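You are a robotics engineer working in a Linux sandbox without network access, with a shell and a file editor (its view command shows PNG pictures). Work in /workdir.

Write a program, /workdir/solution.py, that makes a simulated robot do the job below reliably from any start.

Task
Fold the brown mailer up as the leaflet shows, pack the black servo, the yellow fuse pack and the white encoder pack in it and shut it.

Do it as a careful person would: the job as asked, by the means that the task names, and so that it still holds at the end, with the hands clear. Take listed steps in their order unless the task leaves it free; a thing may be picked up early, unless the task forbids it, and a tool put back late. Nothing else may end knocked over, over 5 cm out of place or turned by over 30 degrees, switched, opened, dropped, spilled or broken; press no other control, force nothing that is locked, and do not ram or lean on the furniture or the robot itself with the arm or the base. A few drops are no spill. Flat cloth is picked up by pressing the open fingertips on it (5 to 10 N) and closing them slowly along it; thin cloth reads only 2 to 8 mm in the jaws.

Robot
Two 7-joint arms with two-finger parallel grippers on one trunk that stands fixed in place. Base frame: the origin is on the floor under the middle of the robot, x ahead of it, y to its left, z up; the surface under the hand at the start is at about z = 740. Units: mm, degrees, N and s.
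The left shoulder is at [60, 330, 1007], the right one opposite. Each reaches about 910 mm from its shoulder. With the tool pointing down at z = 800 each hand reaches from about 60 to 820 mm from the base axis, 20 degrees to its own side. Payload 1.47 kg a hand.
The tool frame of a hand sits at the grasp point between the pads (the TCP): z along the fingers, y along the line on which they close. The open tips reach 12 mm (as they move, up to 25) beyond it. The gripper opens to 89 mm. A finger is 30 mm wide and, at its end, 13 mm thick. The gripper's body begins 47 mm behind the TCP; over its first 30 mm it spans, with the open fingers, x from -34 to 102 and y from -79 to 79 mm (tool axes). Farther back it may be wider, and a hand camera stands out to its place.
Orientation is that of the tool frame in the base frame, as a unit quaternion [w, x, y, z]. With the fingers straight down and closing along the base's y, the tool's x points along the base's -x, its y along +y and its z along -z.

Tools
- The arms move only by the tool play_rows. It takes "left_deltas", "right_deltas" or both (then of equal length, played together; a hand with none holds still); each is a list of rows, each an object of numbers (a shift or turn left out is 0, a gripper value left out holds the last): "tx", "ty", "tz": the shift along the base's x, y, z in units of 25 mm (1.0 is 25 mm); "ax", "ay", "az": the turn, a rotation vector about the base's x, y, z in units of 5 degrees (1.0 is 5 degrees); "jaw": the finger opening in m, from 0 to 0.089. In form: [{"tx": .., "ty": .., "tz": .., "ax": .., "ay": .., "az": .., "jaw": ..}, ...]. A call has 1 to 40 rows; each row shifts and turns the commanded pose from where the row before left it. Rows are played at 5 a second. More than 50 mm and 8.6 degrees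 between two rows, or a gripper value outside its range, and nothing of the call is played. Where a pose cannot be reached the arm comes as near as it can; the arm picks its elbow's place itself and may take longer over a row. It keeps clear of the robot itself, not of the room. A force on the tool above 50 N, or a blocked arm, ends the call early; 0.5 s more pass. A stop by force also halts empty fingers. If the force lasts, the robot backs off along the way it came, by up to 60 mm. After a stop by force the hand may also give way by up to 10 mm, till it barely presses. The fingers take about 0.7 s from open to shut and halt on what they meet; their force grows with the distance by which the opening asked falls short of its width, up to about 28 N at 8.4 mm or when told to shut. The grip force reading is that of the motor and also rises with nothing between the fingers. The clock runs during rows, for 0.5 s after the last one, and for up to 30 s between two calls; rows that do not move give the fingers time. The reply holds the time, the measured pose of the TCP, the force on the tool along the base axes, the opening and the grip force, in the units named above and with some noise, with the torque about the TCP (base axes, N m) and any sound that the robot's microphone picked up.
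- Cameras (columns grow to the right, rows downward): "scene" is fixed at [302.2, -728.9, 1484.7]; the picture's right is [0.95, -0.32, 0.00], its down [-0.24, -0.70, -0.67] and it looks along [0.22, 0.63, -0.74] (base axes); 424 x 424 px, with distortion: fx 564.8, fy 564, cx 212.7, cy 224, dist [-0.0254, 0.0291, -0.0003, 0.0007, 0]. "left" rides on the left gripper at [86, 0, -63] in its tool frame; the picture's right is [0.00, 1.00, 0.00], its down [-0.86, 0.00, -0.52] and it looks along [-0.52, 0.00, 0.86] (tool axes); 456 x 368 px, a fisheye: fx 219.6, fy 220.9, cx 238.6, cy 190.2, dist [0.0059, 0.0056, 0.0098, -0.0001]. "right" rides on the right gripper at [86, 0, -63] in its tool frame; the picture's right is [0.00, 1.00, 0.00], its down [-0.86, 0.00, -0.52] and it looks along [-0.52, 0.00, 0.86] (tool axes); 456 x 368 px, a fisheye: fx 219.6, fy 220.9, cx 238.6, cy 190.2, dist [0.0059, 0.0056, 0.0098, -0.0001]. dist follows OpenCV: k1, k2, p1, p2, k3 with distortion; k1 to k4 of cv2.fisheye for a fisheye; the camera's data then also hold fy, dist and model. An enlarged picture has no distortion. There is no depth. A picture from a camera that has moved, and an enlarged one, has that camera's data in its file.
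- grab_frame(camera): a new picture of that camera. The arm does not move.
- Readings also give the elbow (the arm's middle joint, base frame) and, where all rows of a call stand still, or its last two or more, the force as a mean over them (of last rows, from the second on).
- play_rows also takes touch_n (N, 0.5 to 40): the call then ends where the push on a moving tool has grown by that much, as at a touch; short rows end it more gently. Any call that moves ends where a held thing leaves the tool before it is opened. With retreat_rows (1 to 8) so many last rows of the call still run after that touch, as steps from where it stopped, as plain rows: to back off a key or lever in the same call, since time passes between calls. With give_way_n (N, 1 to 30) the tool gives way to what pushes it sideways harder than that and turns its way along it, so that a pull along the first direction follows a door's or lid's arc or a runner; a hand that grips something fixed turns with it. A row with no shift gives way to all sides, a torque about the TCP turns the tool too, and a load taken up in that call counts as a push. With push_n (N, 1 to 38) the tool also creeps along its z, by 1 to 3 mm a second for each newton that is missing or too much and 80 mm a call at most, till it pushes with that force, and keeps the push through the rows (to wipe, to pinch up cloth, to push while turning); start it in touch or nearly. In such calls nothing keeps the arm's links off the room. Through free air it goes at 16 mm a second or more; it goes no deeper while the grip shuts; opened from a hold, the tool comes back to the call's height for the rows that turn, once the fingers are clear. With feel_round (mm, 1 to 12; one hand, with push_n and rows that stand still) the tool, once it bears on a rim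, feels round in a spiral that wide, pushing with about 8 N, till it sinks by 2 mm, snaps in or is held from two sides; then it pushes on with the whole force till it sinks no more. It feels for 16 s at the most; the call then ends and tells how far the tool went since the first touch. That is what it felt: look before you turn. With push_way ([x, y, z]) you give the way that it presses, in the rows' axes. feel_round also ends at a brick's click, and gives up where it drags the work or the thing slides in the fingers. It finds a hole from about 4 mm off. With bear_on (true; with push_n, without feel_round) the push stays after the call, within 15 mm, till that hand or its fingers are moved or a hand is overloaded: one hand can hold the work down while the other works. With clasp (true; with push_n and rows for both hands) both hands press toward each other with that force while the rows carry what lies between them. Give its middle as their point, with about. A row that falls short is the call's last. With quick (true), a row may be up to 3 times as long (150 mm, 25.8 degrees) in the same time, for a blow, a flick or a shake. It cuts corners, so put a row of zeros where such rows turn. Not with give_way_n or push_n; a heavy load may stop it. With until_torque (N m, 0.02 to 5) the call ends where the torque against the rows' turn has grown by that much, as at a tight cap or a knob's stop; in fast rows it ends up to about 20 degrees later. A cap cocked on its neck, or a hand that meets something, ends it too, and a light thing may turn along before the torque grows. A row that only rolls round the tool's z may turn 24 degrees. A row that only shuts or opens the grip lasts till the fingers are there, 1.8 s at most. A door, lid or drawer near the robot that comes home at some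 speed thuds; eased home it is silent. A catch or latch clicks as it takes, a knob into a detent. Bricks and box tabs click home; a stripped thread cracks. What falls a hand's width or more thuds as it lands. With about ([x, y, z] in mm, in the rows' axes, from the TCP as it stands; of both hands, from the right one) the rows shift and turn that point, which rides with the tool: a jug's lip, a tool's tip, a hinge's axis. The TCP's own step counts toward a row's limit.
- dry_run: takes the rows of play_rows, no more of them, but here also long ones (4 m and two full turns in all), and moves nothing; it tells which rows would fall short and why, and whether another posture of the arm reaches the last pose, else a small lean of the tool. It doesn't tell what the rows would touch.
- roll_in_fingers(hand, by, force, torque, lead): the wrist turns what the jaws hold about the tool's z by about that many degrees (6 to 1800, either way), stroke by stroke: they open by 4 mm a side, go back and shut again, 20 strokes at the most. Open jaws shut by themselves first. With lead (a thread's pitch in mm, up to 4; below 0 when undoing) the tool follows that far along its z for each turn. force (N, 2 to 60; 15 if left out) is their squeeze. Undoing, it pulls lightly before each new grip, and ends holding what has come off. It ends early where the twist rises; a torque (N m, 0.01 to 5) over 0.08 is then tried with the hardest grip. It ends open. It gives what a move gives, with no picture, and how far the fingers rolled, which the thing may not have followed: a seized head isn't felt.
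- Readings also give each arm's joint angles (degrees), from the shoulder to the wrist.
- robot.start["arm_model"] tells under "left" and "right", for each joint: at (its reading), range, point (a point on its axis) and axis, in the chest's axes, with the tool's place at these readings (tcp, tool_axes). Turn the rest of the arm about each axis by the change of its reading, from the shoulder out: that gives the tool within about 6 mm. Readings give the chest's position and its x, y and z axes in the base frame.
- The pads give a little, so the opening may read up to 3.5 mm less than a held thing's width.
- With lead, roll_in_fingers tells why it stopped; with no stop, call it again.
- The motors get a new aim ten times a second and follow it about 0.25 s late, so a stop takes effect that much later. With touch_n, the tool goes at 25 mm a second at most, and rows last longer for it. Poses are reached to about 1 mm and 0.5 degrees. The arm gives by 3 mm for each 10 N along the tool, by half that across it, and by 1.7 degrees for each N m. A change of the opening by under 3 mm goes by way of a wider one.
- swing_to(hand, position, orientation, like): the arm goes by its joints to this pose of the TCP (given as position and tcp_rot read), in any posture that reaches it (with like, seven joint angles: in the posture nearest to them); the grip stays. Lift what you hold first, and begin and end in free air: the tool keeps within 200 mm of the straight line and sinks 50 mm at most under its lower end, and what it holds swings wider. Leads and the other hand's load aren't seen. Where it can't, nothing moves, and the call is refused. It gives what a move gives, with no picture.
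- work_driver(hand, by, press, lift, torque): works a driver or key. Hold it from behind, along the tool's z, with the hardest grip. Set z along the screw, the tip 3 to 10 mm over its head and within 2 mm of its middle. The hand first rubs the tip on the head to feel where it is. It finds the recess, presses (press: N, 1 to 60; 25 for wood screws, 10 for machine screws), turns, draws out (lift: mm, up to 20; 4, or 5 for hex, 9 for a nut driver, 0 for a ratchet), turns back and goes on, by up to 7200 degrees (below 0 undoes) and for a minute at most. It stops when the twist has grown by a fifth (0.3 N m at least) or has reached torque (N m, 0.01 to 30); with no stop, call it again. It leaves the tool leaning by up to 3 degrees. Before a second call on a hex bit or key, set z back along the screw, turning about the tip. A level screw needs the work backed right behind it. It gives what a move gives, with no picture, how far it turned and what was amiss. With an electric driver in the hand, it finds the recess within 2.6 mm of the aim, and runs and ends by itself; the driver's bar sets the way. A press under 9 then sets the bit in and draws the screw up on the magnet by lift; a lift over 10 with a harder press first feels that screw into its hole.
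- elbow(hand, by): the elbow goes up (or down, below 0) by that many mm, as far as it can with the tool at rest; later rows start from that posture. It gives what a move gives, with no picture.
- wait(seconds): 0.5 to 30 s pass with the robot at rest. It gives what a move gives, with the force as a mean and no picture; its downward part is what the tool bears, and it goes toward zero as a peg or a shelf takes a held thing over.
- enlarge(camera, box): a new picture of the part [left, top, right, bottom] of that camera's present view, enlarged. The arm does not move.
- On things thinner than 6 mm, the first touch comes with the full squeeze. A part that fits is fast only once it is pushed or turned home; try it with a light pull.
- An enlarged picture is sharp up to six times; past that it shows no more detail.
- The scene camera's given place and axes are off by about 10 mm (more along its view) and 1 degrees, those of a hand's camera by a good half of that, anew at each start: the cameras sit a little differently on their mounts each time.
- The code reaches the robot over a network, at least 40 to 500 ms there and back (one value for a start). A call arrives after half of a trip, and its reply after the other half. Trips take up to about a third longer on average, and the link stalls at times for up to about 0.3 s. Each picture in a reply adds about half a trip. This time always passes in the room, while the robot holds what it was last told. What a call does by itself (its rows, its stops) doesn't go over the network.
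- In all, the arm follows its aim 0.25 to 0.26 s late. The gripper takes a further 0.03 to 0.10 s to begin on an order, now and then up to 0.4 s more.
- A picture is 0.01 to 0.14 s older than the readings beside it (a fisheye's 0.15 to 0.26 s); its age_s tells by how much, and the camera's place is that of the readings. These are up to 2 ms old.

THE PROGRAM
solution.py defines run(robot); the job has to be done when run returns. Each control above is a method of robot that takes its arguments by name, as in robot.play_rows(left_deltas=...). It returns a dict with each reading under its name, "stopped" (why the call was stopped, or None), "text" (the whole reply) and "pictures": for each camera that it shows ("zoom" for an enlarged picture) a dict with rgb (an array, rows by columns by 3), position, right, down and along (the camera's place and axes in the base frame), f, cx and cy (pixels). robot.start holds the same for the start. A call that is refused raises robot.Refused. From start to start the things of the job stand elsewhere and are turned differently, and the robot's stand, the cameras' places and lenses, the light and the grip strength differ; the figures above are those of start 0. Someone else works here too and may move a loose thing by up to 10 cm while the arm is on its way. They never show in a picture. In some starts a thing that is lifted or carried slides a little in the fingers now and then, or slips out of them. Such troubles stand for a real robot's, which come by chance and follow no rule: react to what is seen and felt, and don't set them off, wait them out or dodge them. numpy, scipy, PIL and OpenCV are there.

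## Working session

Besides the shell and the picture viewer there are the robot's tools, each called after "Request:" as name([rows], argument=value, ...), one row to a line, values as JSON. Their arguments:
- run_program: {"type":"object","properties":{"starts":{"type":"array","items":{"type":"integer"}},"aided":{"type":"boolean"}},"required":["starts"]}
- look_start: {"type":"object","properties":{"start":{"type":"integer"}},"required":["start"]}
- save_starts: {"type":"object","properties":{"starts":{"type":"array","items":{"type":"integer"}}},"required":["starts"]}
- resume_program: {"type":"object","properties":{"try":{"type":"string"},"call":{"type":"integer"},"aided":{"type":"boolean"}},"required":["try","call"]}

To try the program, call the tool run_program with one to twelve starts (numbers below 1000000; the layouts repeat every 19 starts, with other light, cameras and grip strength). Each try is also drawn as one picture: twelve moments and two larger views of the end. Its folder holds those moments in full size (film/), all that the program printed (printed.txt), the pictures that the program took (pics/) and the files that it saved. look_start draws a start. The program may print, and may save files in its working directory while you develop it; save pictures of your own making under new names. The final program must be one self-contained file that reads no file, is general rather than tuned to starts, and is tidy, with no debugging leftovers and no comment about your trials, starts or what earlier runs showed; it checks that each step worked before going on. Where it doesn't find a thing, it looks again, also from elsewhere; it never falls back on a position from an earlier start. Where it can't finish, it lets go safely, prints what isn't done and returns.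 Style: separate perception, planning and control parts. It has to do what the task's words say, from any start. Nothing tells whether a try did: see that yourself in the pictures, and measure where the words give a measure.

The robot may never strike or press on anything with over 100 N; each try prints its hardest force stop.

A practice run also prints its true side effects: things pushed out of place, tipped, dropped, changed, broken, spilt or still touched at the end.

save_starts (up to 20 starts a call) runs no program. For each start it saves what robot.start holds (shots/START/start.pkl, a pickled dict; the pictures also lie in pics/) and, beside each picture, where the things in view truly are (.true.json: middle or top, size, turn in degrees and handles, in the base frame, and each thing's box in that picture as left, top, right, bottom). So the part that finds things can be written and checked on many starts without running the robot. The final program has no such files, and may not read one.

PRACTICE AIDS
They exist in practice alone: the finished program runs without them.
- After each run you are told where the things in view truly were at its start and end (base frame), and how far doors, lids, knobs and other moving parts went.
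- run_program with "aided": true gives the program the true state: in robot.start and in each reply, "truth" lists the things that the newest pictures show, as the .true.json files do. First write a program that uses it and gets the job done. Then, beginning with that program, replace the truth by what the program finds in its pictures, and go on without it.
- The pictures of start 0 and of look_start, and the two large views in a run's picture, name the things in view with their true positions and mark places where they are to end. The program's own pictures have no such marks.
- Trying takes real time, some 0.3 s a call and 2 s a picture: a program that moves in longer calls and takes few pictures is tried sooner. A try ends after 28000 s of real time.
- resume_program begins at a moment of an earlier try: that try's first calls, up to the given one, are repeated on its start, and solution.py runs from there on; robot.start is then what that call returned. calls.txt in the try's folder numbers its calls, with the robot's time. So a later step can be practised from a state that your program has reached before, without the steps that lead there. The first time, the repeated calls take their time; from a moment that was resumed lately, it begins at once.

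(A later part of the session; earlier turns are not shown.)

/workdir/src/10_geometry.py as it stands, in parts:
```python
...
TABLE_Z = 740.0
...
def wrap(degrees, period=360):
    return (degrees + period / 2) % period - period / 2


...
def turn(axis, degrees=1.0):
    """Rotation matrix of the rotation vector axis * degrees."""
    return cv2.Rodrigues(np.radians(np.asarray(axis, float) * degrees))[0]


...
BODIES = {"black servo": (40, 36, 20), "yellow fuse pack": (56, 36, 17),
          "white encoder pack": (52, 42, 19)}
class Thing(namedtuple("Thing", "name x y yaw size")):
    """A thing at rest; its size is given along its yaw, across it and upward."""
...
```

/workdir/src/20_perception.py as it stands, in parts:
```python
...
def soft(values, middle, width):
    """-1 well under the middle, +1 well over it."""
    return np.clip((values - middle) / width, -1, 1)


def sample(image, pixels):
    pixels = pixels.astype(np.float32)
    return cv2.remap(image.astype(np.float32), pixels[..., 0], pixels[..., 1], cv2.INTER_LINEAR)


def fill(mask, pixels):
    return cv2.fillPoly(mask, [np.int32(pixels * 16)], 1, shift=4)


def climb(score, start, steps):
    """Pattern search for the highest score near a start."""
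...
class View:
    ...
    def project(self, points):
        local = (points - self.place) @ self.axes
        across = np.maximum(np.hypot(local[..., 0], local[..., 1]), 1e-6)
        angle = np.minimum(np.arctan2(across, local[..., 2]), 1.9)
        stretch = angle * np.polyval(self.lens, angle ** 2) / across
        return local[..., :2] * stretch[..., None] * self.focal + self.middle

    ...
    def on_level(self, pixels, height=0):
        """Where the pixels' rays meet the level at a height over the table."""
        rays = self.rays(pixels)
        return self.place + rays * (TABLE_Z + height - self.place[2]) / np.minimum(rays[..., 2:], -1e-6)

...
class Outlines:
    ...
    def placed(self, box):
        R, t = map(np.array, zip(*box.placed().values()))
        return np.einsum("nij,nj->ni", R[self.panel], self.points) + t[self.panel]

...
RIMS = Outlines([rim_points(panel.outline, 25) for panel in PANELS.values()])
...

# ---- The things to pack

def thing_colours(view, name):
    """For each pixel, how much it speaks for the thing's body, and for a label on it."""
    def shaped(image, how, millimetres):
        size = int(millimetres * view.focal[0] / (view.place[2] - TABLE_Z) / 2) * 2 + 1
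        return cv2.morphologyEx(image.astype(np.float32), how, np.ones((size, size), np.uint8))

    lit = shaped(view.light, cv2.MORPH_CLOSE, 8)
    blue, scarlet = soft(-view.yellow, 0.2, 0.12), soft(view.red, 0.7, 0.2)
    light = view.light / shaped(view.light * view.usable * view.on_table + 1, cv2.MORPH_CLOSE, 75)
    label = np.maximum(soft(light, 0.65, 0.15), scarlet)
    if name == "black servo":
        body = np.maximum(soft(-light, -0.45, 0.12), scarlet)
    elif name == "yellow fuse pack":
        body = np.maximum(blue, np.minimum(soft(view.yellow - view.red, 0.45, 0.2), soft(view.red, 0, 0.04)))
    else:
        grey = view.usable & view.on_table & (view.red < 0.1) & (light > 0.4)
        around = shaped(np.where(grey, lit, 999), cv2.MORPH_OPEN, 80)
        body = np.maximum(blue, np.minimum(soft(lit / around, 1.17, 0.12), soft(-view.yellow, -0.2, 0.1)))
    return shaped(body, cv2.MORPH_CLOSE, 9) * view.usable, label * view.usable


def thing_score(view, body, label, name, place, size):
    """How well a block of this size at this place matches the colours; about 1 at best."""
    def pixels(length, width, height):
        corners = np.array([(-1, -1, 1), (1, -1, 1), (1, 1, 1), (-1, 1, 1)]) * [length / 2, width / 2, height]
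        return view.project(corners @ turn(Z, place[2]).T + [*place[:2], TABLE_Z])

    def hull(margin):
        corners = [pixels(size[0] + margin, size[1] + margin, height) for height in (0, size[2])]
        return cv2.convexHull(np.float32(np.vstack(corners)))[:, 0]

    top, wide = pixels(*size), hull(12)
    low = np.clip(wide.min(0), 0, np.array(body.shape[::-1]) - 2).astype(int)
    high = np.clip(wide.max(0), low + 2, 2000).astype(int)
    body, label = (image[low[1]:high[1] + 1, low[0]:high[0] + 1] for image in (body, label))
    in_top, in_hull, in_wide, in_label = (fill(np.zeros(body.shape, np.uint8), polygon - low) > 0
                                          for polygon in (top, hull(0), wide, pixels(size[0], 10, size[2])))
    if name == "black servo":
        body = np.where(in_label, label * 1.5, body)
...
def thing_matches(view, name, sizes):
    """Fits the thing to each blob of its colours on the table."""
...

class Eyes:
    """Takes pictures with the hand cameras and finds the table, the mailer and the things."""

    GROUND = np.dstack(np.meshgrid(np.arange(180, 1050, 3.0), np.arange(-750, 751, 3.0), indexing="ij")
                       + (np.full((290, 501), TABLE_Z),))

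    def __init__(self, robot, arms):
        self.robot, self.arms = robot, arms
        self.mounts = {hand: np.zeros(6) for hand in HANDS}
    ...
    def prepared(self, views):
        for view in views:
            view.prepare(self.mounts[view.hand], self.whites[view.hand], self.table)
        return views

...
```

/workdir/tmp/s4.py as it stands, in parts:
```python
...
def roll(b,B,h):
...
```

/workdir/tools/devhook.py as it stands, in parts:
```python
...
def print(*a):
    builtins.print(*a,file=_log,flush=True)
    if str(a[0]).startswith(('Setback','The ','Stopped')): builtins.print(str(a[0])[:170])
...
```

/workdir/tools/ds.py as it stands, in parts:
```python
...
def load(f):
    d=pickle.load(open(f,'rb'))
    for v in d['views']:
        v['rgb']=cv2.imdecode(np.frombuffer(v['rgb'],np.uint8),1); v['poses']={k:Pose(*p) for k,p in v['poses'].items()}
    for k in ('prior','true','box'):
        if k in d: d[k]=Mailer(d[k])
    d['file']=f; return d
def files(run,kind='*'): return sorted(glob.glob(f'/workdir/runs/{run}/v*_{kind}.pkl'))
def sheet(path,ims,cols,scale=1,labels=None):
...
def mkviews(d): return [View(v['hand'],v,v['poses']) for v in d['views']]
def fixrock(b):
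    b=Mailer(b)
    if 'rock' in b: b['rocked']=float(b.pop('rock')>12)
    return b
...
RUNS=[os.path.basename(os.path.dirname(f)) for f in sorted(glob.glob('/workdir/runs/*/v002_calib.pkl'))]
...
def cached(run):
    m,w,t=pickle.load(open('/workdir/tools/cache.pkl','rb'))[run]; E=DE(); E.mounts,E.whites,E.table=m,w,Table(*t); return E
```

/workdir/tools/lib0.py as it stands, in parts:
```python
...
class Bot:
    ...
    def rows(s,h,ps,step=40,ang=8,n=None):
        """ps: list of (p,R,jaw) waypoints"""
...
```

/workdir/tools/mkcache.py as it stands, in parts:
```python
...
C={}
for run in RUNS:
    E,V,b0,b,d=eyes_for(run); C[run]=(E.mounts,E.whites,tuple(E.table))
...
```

View /tmp/scenes.png

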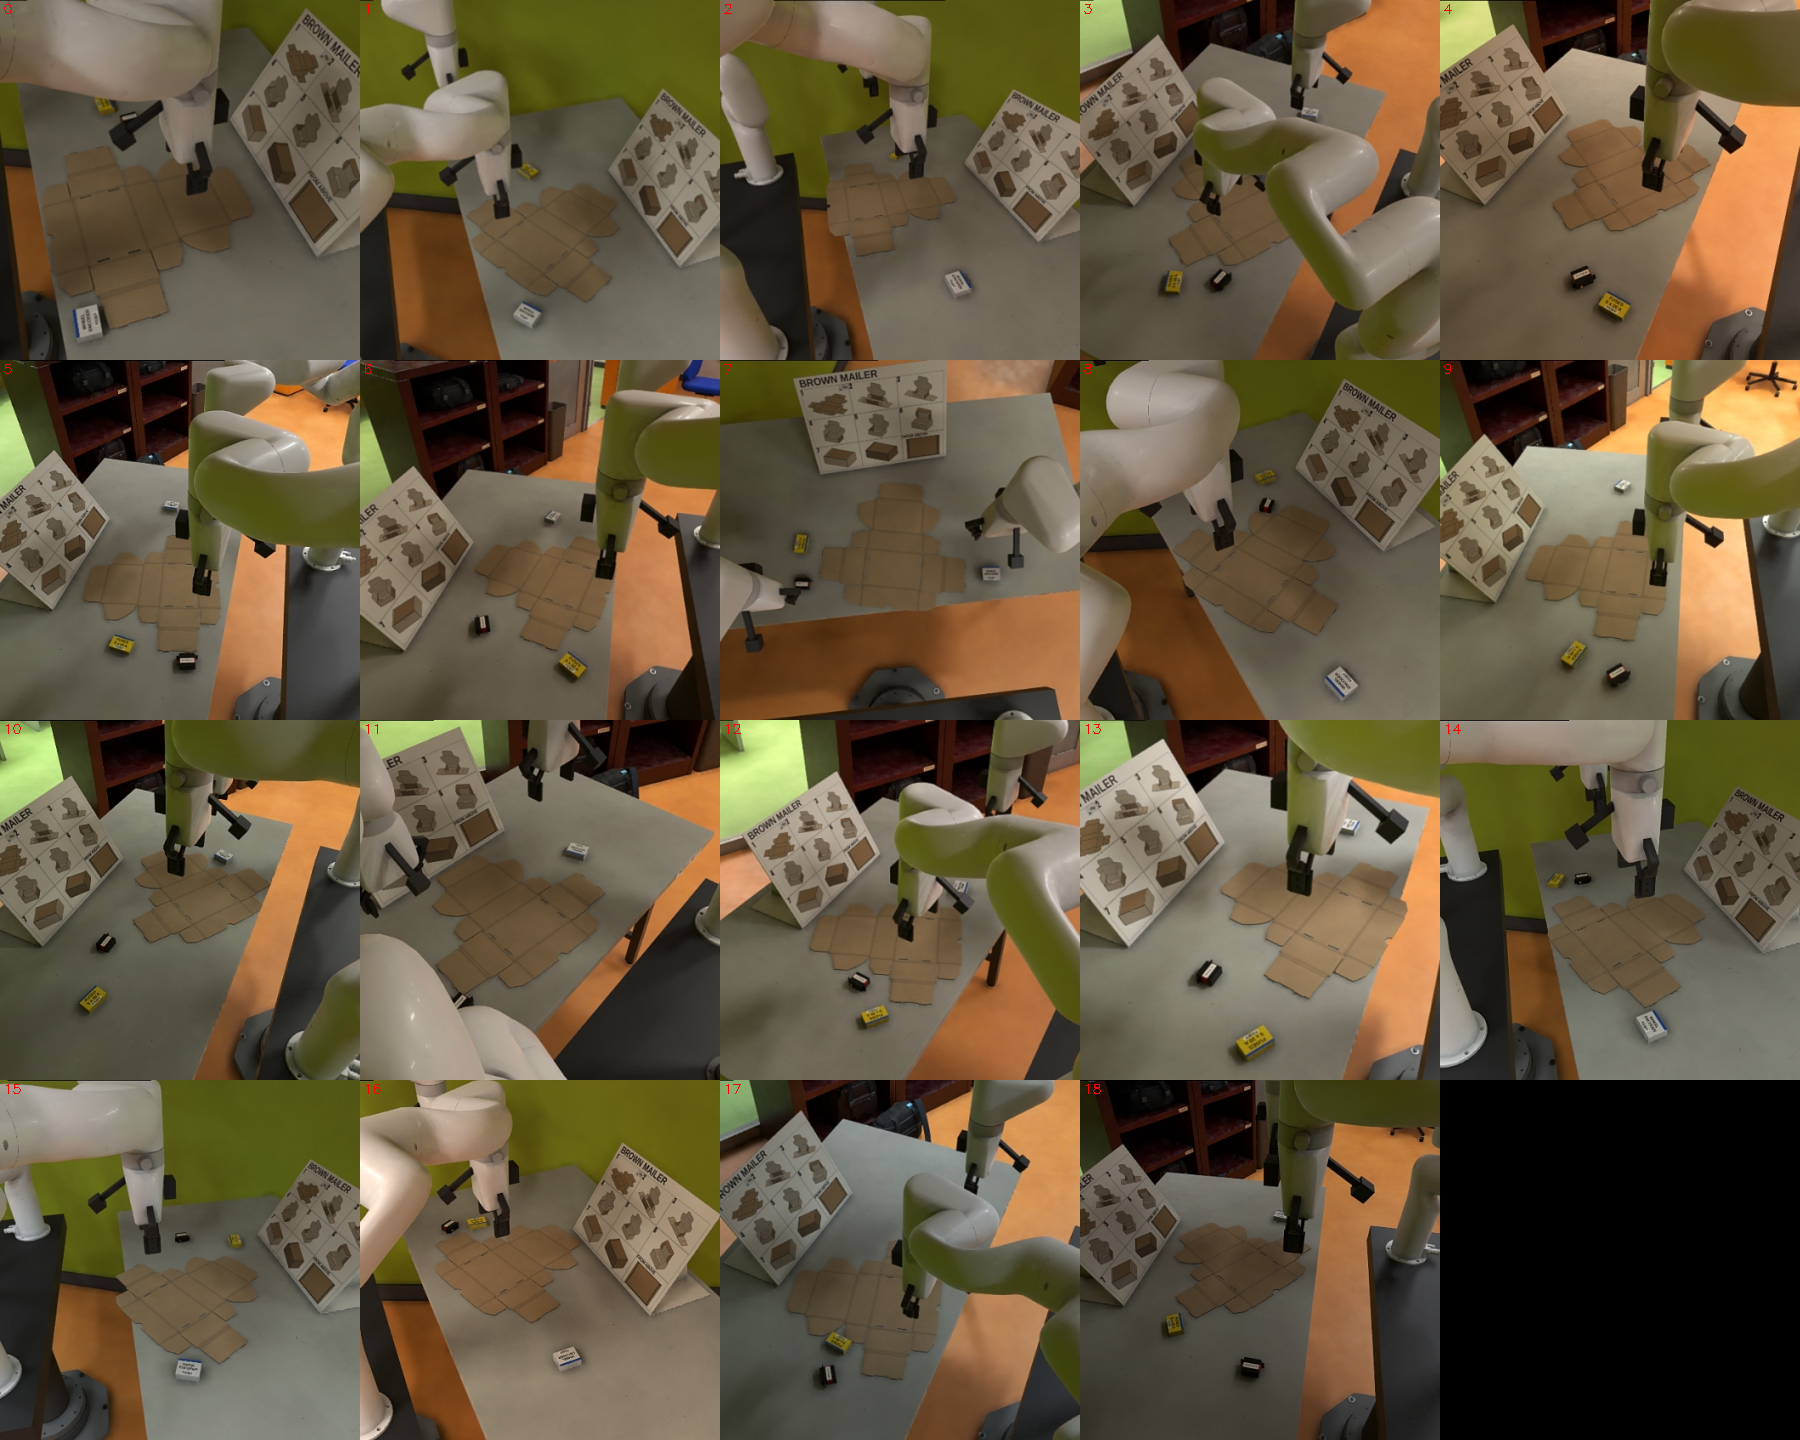

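```bash
cd /workdir; export OMP_NUM_THREADS=1 OPENBLAS_NUM_THREADS=1; cat > tools/t_things.py <<'EOF'
exec(open('/workdir/tools/ds.py').read())
cv2.setNumThreads(1)
from multiprocessing import Pool
def draw(v,rgb,t,col):
    im=rgb
    for h in (0,t.size[2]):
        c=np.array([(-1,-1,1),(1,-1,1),(1,1,1),(-1,1,1)])*[t.size[0]/2,t.size[1]/2,h]@turn(Z,t.yaw).T+t.foot
        cv2.polylines(im,[np.int32(v.project(c)*16)],True,col,1,cv2.LINE_AA,4)
def one(run):
    E=cached(run); out=[]
    jobs=[(files(run,'calib')[0],n) for n in BODIES]+[(f,None) for f in files(run,'thing')]
    for f,n in jobs:
        d=load(f); V=E.prepared(mkviews(d)); kind='survey' if n else 'close'; T=d['all'] if n else d['T']; n=n or d['name']; box=fixrock(d.get('box',d.get('true')))
        if n not in T: continue
        tt=T[n]; M=[]
        for k,v in enumerate(V):
            M+=[(float(a),float(dd),tuple(t),k) for a,dd,t in (thing_matches(v,n,[BODIES[n]],box) if 'box' in thing_matches.__code__.co_varnames else thing_matches(v,n,[BODIES[n]]))]
        out.append((kind,n,f,tt,M))
    return out
if __name__=='__main__':
    with Pool(2) as p: R=sum(p.map(one,RUNS),[])
    pickle.dump(R,open('/tmp/things.pkl','wb'))
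    S={}; bad=[]
    for kind,n,f,tt,M in R:
        isok=lambda m:np.hypot(m[2][1]-tt['centre'][0],m[2][2]-tt['centre'][1])<25
        ok=[m for m in M if isok(m)]; no=[m for m in M if not isok(m)]
        best=max(ok,key=lambda m:min(m[0],0.9)-m[1]/2000) if ok else None
        e=(best[0],best[2][1]-tt['centre'][0],best[2][2]-tt['centre'][1],wrap(best[2][3]-tt['yaw'],180)) if best else (0,99,99,99)
        S.setdefault((kind,n),[]).append((*e,max([m[0] for m in no]+[-1])))
        if no and max(no)[0]>0.35: bad.append((max(no)[0],n,f,max(no),'F'))
        if e[0]<0.55: bad.append((1.5,n,f,best or (0,0,(n,*tt['centre'][:2],tt['yaw'],BODIES[n]),0),'weak'))
    for k,A in sorted(S.items()):
        A=np.array(A); print(k,len(A),'score min/med %.2f %.2f'%(A[:,0].min(),np.median(A[:,0])),'false max %.2f'%A[:,4].max(),'err med',np.median(abs(A[:,1:4]),0).round(1),'max',abs(A[:,1:4]).max(0).round(1))
    ims=[];L=[]; seen={}
    for _,n,f,m,why in sorted(bad,key=lambda b:-b[0]):
        key=(n,f[-9:],why); seen[key]=seen.get(key,0)+1
        if seen[key]>4 or len(ims)>=16: continue
        d=load(f); v=cached(f.split('/')[-2]).prepared(mkviews(d))[m[3]]; im=np.uint8(255*(d['views'][m[3]]['rgb']/255)**0.7); draw(v,im,Thing(*m[2]),(0,255,255)); ims.append(im); L.append('%s %s %s %.2f'%(f.split('runs/')[1][:-10],n[:5],why,m[0]))
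    if ims: sheet('/tmp/bad.png',ims,4,1,L)
EOF
time python3 tools/t_things.py
```

```text
('close', 'black servo') 64 score min/med 0.74 0.93 false max 0.51 err med [3.1 3.1 1. ] max [10.8  6.7  5. ]
('close', 'white encoder pack') 23 score min/med 0.83 0.95 false max 0.96 err med [1.3 0.6 1. ] max [2.4 2.2 3. ]
('close', 'yellow fuse pack') 46 score min/med -0.02 0.97 false max 1.19 err med [1.  1.2 1. ] max [16.8 12.5 20. ]
('survey', 'black servo') 16 score min/med 0.84 0.99 false max 0.31 err med [2.8 3.6 1. ] max [5.7 5.7 7. ]
('survey', 'white encoder pack') 16 score min/med 0.42 0.70 false max 1.07 err med [1.6 1.  1.5] max [4.3 5.6 3. ]
('survey', 'yellow fuse pack') 16 score min/med 0.63 0.96 false max 0.01 err med [1.6 4.  1. ] max [5.3 5.7 9. ]
real	1m49.270s
user	3m8.211s
sys	0m3.729s
```

View /tmp/bad.png

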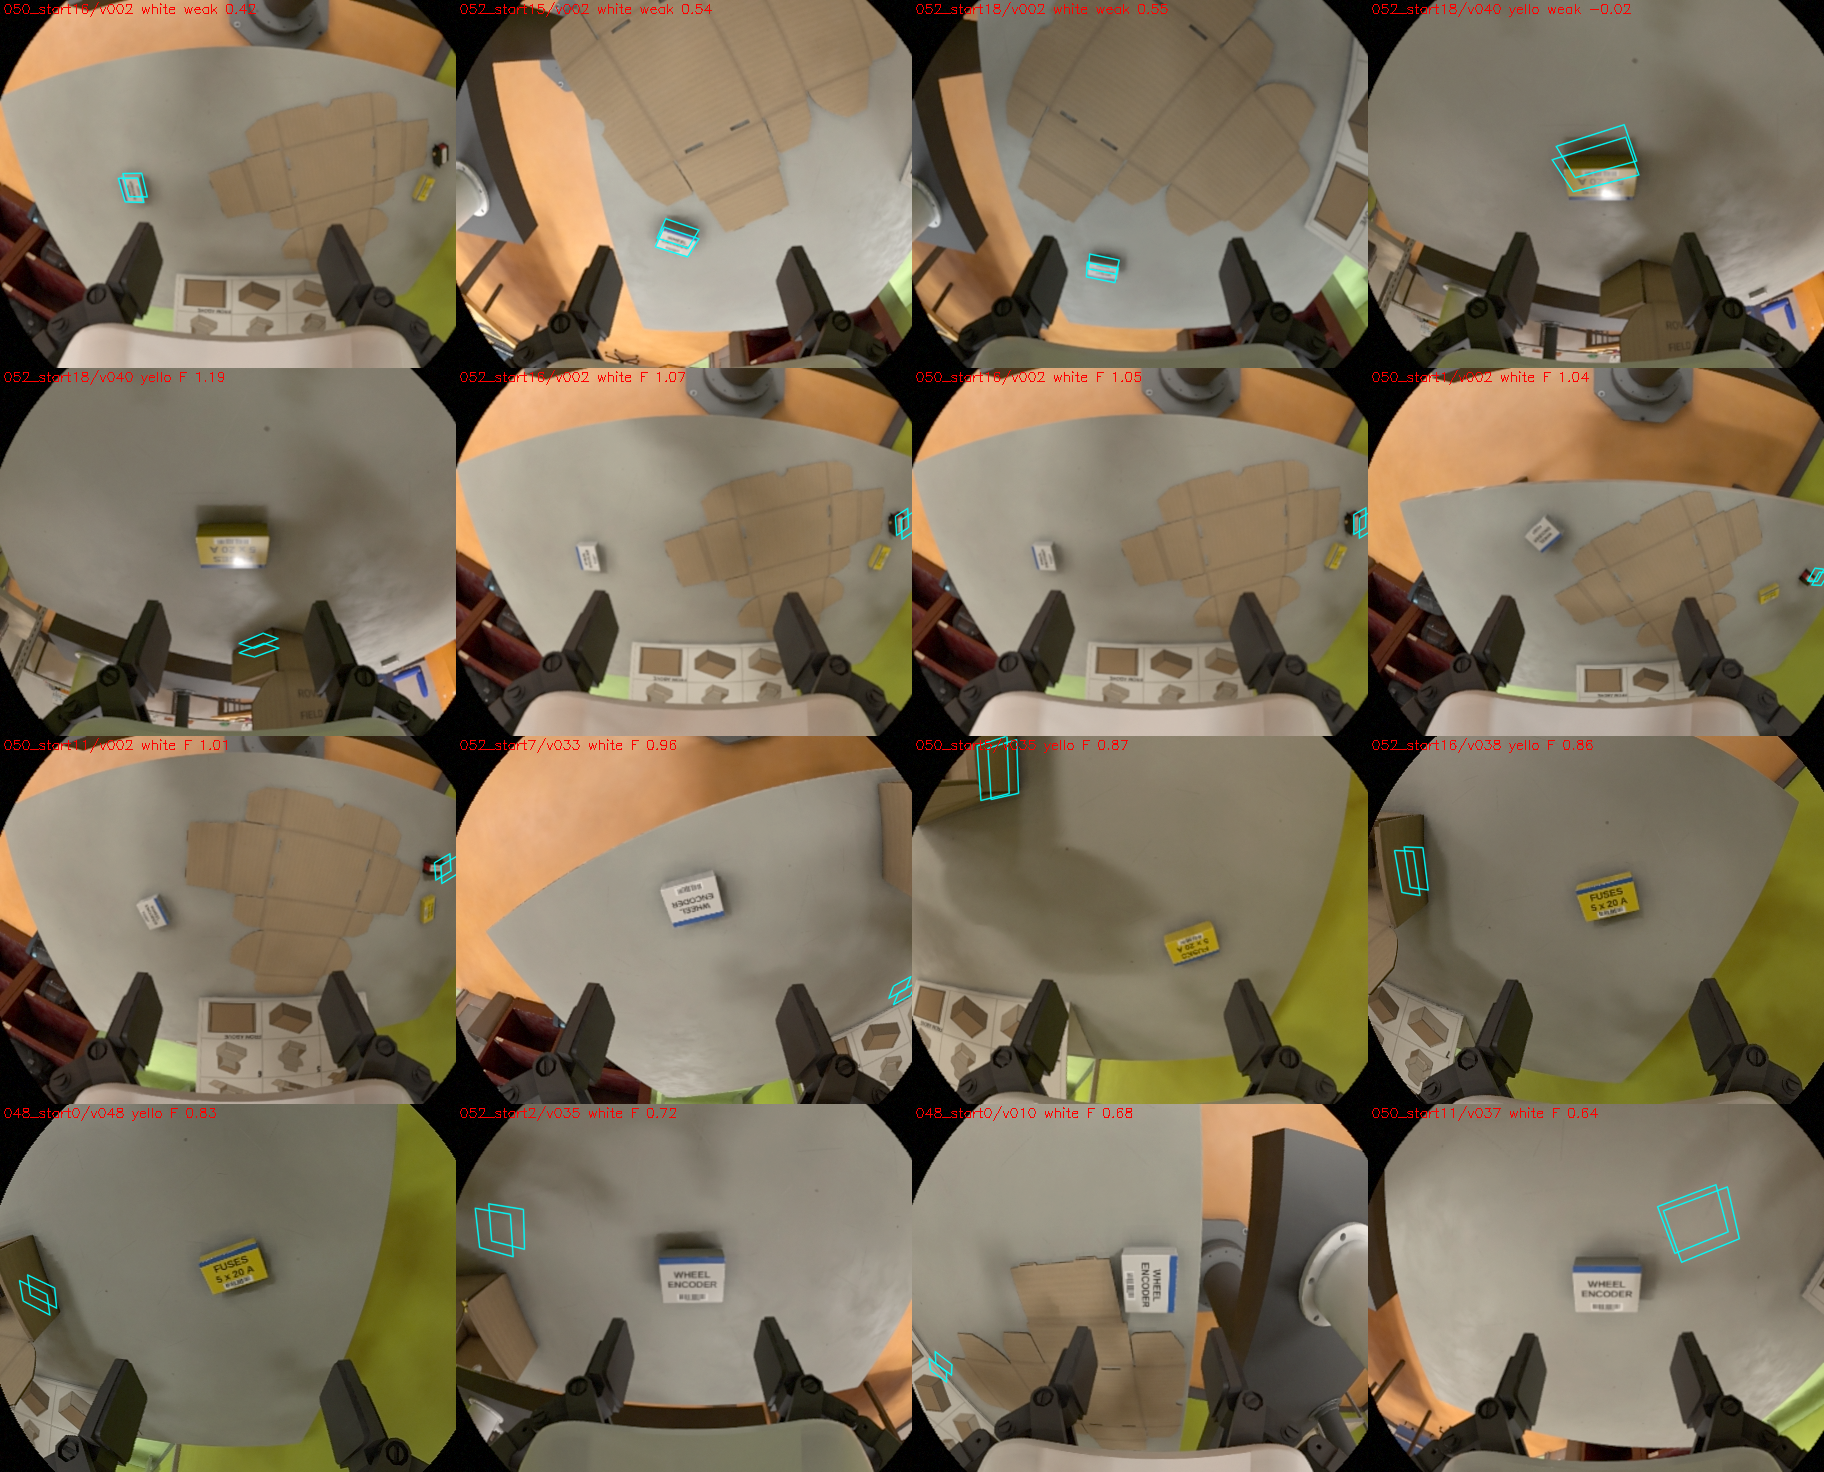

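```bash
cd /workdir; export OMP_NUM_THREADS=1 OPENBLAS_NUM_THREADS=1; cat > /tmp/t4.py <<'EOF'
exec(open('/workdir/tools/ds.py').read())
R=pickle.load(open('/tmp/things.pkl','rb')); rows=[]
name=[n for n in BODIES if sys.argv[1] in n][0]
for kind,n,f,tt,M in R:
    if kind!='close' or n!=name or not M: continue
    m=max(M); rows.append((np.hypot(m[2][1]-tt['centre'][0],m[2][2]-tt['centre'][1]),f,tt,m))
rows.sort(key=lambda r:-r[0]); ims=[];L=[]
for e,f,tt,m in rows[:10]+rows[12::max(1,len(rows)//10)][:8]:
    d=load(f); v=cached(f.split('/')[-2]).prepared(mkviews(d))[0]; c=v.project(np.array(tt['centre'],float)).astype(int); o=np.clip(c-60,0,None)
    im=cv2.resize(np.uint8(255*(d['views'][0]['rgb'][o[1]:o[1]+120,o[0]:o[0]+120]/255)**0.6),None,fx=2.5,fy=2.5,interpolation=cv2.INTER_CUBIC)
    for t,col in ((Thing(*m[2]),(0,255,255)),(Thing(name,*tt['centre'][:2],tt['yaw'],BODIES[name]),(255,0,255))):
        for h in (t.size[2],):
            c=np.array([(-1,-1,1),(1,-1,1),(1,1,1),(-1,1,1)])*[t.size[0]/2,t.size[1]/2,h]@turn(Z,t.yaw).T+t.foot
            cv2.polylines(im,[np.int32(((v.project(c)-o+0.5)*2.5-0.5)*16)],True,col,1,cv2.LINE_AA,4)
    ims.append(im); L.append('%s %.1f tilt %s z%s'%(f.split('runs/')[1][:-10],e,tt['tilt'],tt['centre'][2]))
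sheet('/tmp/bad.png',ims,6,1,L)
EOF
python3 /tmp/t4.py servo
```

```text
(no output)
```

View /tmp/bad.png

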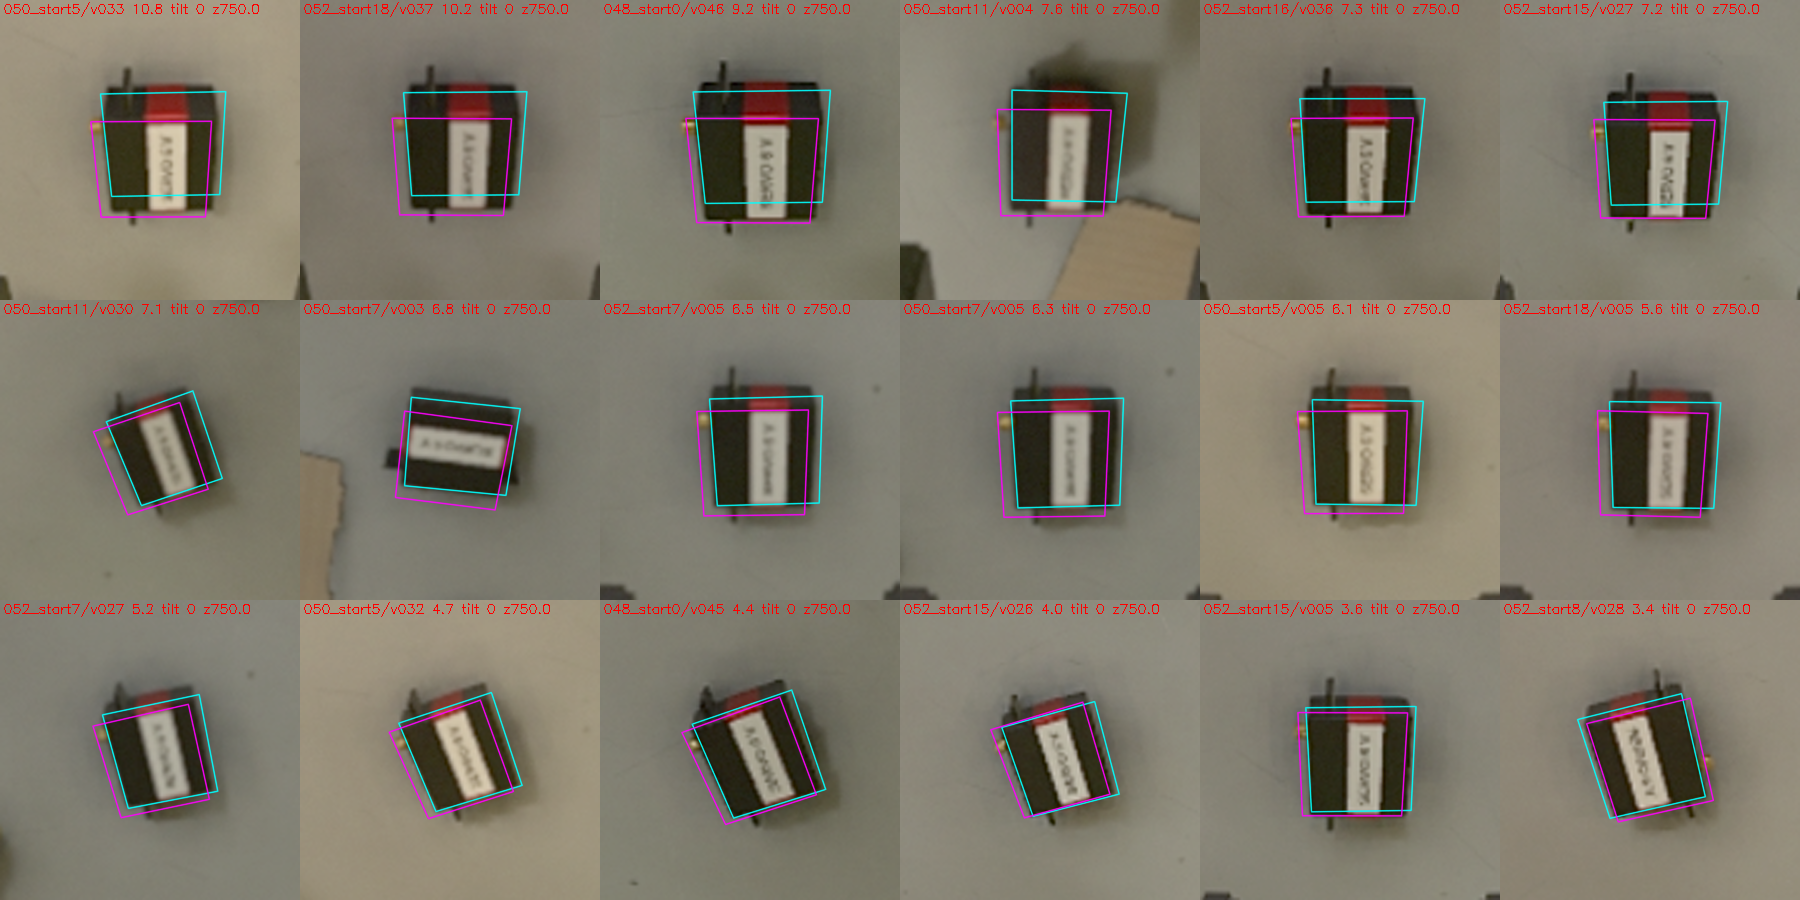

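```bash
cd /workdir; export OMP_NUM_THREADS=1 OPENBLAS_NUM_THREADS=1; cat > /tmp/t5.py <<'EOF'
exec(open('/workdir/tools/ds.py').read())
ims=[];L=[]
for run in ('052_start2','052_start7','052_start16','052_start18'):
    F=files(run); ks=[k for k in range(1,len(F)) if 'track' in F[k] and 'thing' in F[k-1]][-3:]
    for k in ks:
        d=load(F[k]); v=max(d['views'],key=lambda v:-np.linalg.norm(v['poses'][v['hand']].p-d['true'].origin))
        ims.append(np.uint8(255*(v['rgb']/255)**0.7)); L.append(F[k].split('runs/')[1][:-10])
sheet('/tmp/bad.png',ims,3,1,L)
EOF
python3 /tmp/t5.py
```

```text
(no output)
```

View /tmp/bad.png

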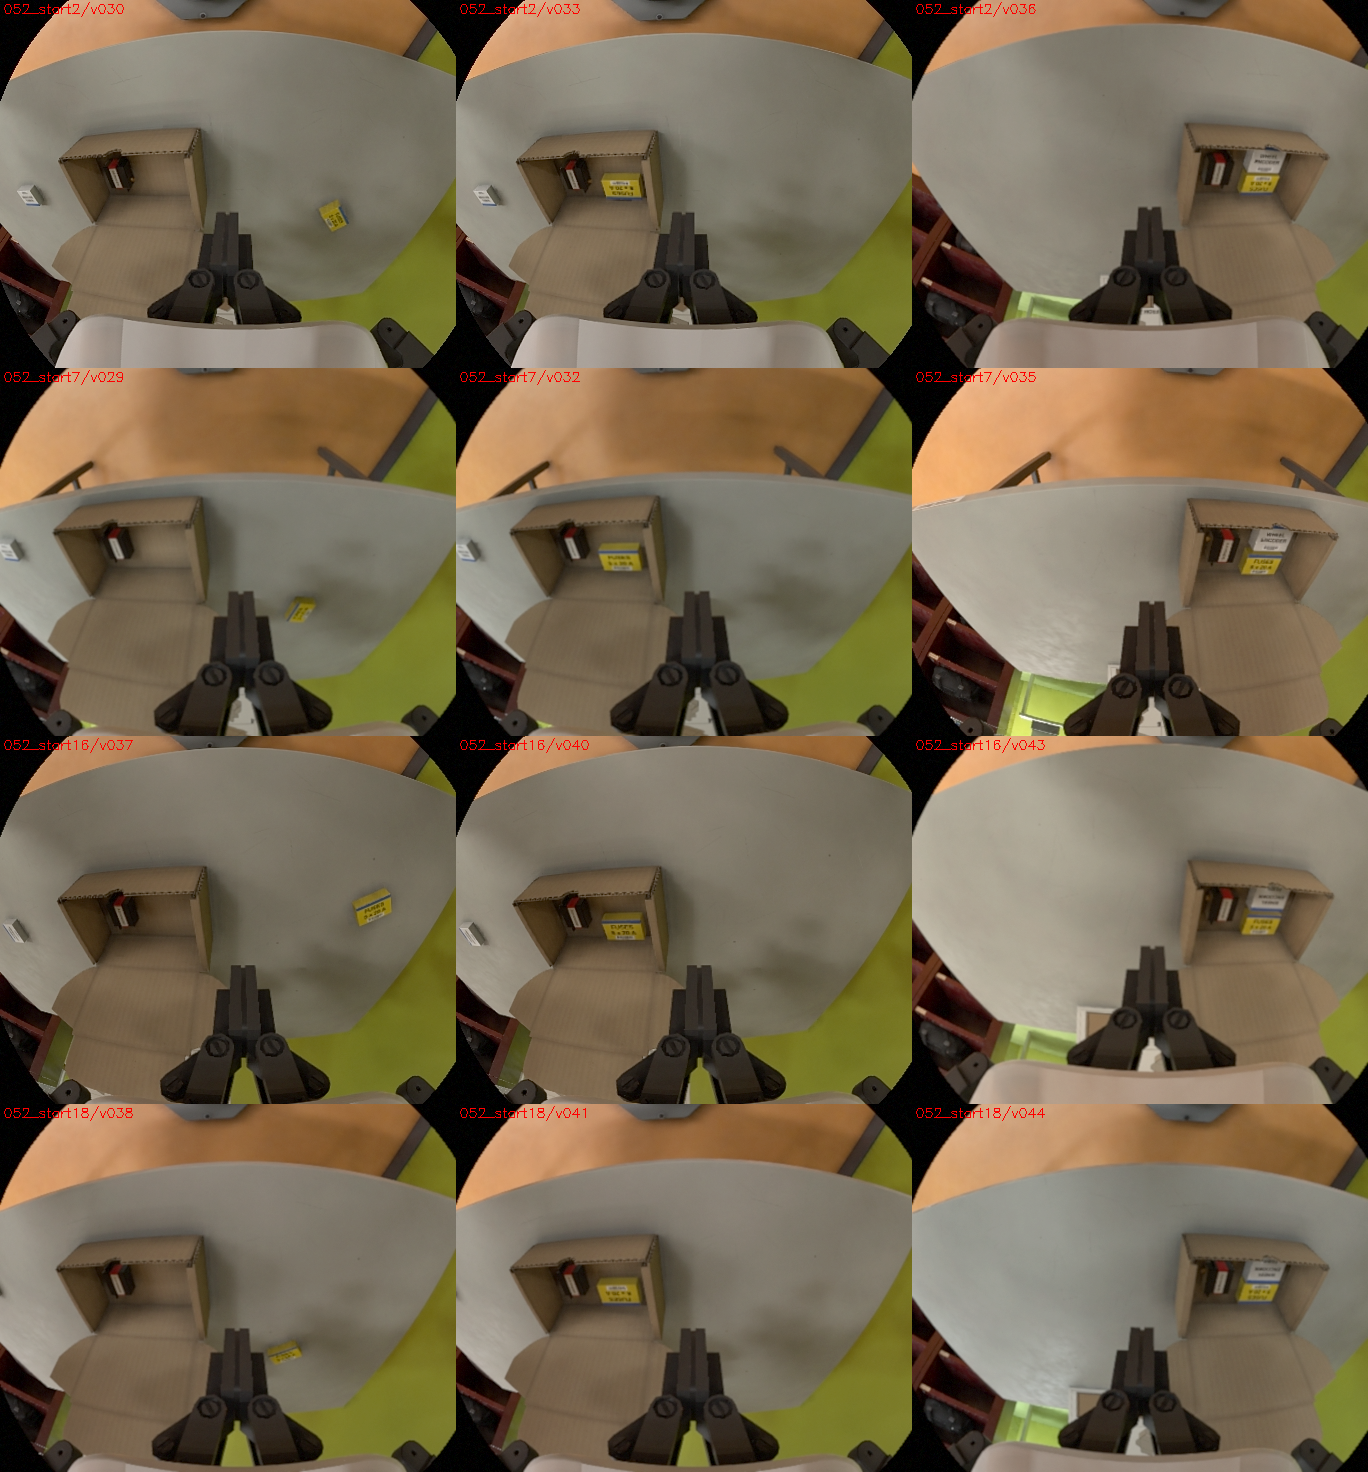

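```bash
cd /workdir; export OMP_NUM_THREADS=1 OPENBLAS_NUM_THREADS=1; python3 - <<'EOF'
s=open('src/20_perception.py').read()
a=s.index('# ---- The things to pack'); b=s.index('class Eyes:')
new='''# ---- The things to pack

def block_corners(place, length, width, height):
    """The upper corners of a block that stands on the table at (x, y, yaw)."""
    corners = np.array([(-1, -1, 2), (1, -1, 2), (1, 1, 2), (-1, 1, 2)]) / 2 * [length, width, height]
    return corners @ turn(Z, place[2]).T + [*place[:2], TABLE_Z]


class Evidence:
    """How much each pixel of a view speaks for one of the things."""

    def __init__(self, view, name, box):
        self.view, self.name = view, name
        rims, raised = RIMS.placed(box), np.zeros(view.light.shape, np.uint8)
        for panel in np.split(rims, RIMS.breaks):
            if panel[:, 2].max() > TABLE_Z + 12:
                fill(raised, view.project(panel))
        self.open = view.usable & (cv2.dilate(raised, np.ones((5, 5))) == 0)
        self.ground = self.open & view.on_table
        self.shades = np.log(view.light), view.yellow
        light = view.light / self.shaped(view.light * self.ground + 1, cv2.MORPH_CLOSE, 75)
        self.label = soft(light, 0.6, 0.15) * self.open
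        self.body = self.shaped(self.colour(light), cv2.MORPH_CLOSE, 9) * self.open

    def shaped(self, image, how, millimetres):
        size = int(millimetres * self.view.focal[0] / (self.view.place[2] - TABLE_Z) / 2) * 2 + 1
        return cv2.morphologyEx(image.astype(np.float32), how, np.ones((size, size), np.uint8))

    def colour(self, light):
        red, yellow = self.view.red, self.view.yellow
        if self.name == "black servo":
            return np.maximum(soft(-light, -0.45, 0.12), soft(red, 0.7, 0.2))
        lit = self.shaped(self.view.light, cv2.MORPH_CLOSE, 8)
        grey = self.ground & (red < 0.1) & (light > 0.55)
        bright = soft(lit / self.shaped(np.where(grey, lit, 999), cv2.MORPH_OPEN, 80), 1.17, 0.12)
        if self.name == "yellow fuse pack":
            body = np.minimum(soft(yellow - red, 0.35, 0.2), soft(red, 0, 0.04))
            body = np.where(red < 0.1, np.maximum(body, np.minimum(bright, 0)), body)
        else:
            body = np.minimum(bright, soft(-yellow, -0.2, 0.1))
        return np.maximum(body, soft(-yellow, 0.2, 0.12))

    def score(self, place, size):
        """How well a block of this size at this place matches the colours; about 1 at best."""
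        def pixels(*sides):
            return self.view.project(block_corners(place, *sides))

        def hull(margin):
            corners = [pixels(size[0] + margin, size[1] + margin, height) for height in (0, size[2])]
            return cv2.convexHull(np.float32(np.vstack(corners)))[:, 0]

        top, wide, is_servo = pixels(*size), hull(12), self.name == "black servo"
        low = np.clip(wide.min(0), 0, np.array(self.body.shape[::-1]) - 2).astype(int)
        high = np.clip(wide.max(0), low + 2, 2000).astype(int)
        body, label, shown, shade = (image[low[1]:high[1] + 1, low[0]:high[0] + 1]
                                     for image in (self.body, self.label, self.open, self.shades[0]))
        in_top, in_hull, in_wide, in_label = (fill(np.zeros(body.shape, np.uint8), polygon - low) > 0
                                              for polygon in (top, hull(0), wide, pixels(size[0], 8, size[2])))
        if is_servo:
            body = np.where(in_label, 0.6 + label, np.where(in_top, np.maximum(body, -0.3), body))
        sides = body[in_hull & ~in_top]
        total = (body[in_top].sum() + (sides if is_servo else 0.5 * np.maximum(sides, -0.1)).sum()
                 - np.maximum(body[in_wide & ~in_hull], 0).sum())
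        area = cv2.contourArea(np.float32(hull(0) if is_servo else top)) + 30
        return total / area * min(1, (in_wide & shown).sum() / cv2.contourArea(wide)) ** 2

    def outline(self, place, size):
        """How sharply the sides of the block's top stand out; 1 at best."""
        def along(margin):
            corners = block_corners(place, size[0] + margin, size[1] + margin, size[2])
            return self.view.project(np.linspace(corners, np.roll(corners, 1, axis=0), 12)[1:-1])

        inside, outside = along(-3), along(3)
        steps = sum(np.abs(sample(shade, inside) - sample(shade, outside)) for shade in self.shades)
        return float(np.tanh(steps / 0.4).mean())

    def printed(self, place, size):
        """How surely the block's top bears print or a label."""
        inner = self.view.project(block_corners(place, size[0] - 8, size[1] - 8, size[2]))
        shade = sample(self.shades[0], np.linspace(*np.linspace(inner[:2], inner[:1:-1], 15).swapaxes(0, 1), 15))
        return float(np.clip((shade - cv2.blur(shade, (5, 5))).std() / 0.04, 0, 1))

    def matches(self, sizes):
        """Fits the thing to each blob of its colours on the table."""
        blobs = cv2.morphologyEx(np.uint8((self.body > 0) & self.ground), cv2.MORPH_OPEN, np.ones((3, 3)))
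        _, _, stats, middles = cv2.connectedComponentsWithStats(blobs)
        for k, size in itertools.product(1 + np.argsort(-stats[1:, cv2.CC_STAT_AREA])[:5], sizes):
            def score(place):
                return self.score(place, size) + self.outline(place, size) * 0.7

            spot = self.view.on_level(middles[k], size[2] * 0.7)
            starts = sorted(((*spot[:2], yaw) for yaw in range(0, 180, 15)), key=score)[-3:]
            _, place = max(climb(score, start, [5, 5, 8]) for start in starts)
            merit = min(self.score(place, size), 0.8) + 0.5 * self.outline(place, size)
            yield merit * self.printed(place, size), Thing(self.name, *place, size)


'''
open('src/20_perception.py','w').write(s[:a]+new+s[b:])
t=open('tools/t_things.py').read()
a=t.index("            M+=["); b=t.index("\n",a)
t=t[:a]+"            ev=Evidence(v,n,box); M+=[(float(a),float(np.linalg.norm(t.foot-v.place)),tuple(t),k,[round(float(g(t[1:4],t.size)),2) for g in (ev.score,ev.outline,ev.printed)]) for a,t in ev.matches([BODIES[n]])]"+t[b:]
t=t.replace("min(m[0],0.9)-m[1]/2000","m[0]-m[1]/1000").replace("e[0]<0.55","e[0]<0.8").replace("why,m[0]))","why,m[0])+str(m[4:]))").replace("for run in RUNS","for run in RUNS").replace("p.map(one,RUNS)","p.map(one,[r for r in RUNS if r.replace('050','052')==r or r.replace('050','052') not in RUNS],1)")
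open('tools/t_things.py','w').write(t)
EOF
time python3 tools/t_things.py
```

```text
('close', 'black servo') 49 score min/med 1.19 1.25 false max 0.90 err med [1.  2.8 1. ] max [4.4 5.4 4. ]
('close', 'white encoder pack') 23 score min/med 1.19 1.22 false max 0.56 err med [1.3 0.7 1. ] max [2.4 2.4 1. ]
('close', 'yellow fuse pack') 40 score min/med 0.86 1.28 false max 0.64 err med [0.9 1.  1. ] max [13.3  6.9  4. ]
('survey', 'black servo') 11 score min/med 1.07 1.20 false max 0.63 err med [2.4 1.5 3. ] max [4.  3.7 8. ]
('survey', 'white encoder pack') 11 score min/med 0.79 1.00 false max 0.97 err med [1.3 1.  1. ] max [4.  2.5 2. ]
('survey', 'yellow fuse pack') 11 score min/med 1.15 1.19 false max 0.67 err med [1.5 2.  2. ] max [ 4.5  5.  11. ]
real	2m27.949s
user	4m35.239s
sys	0m2.949s
```

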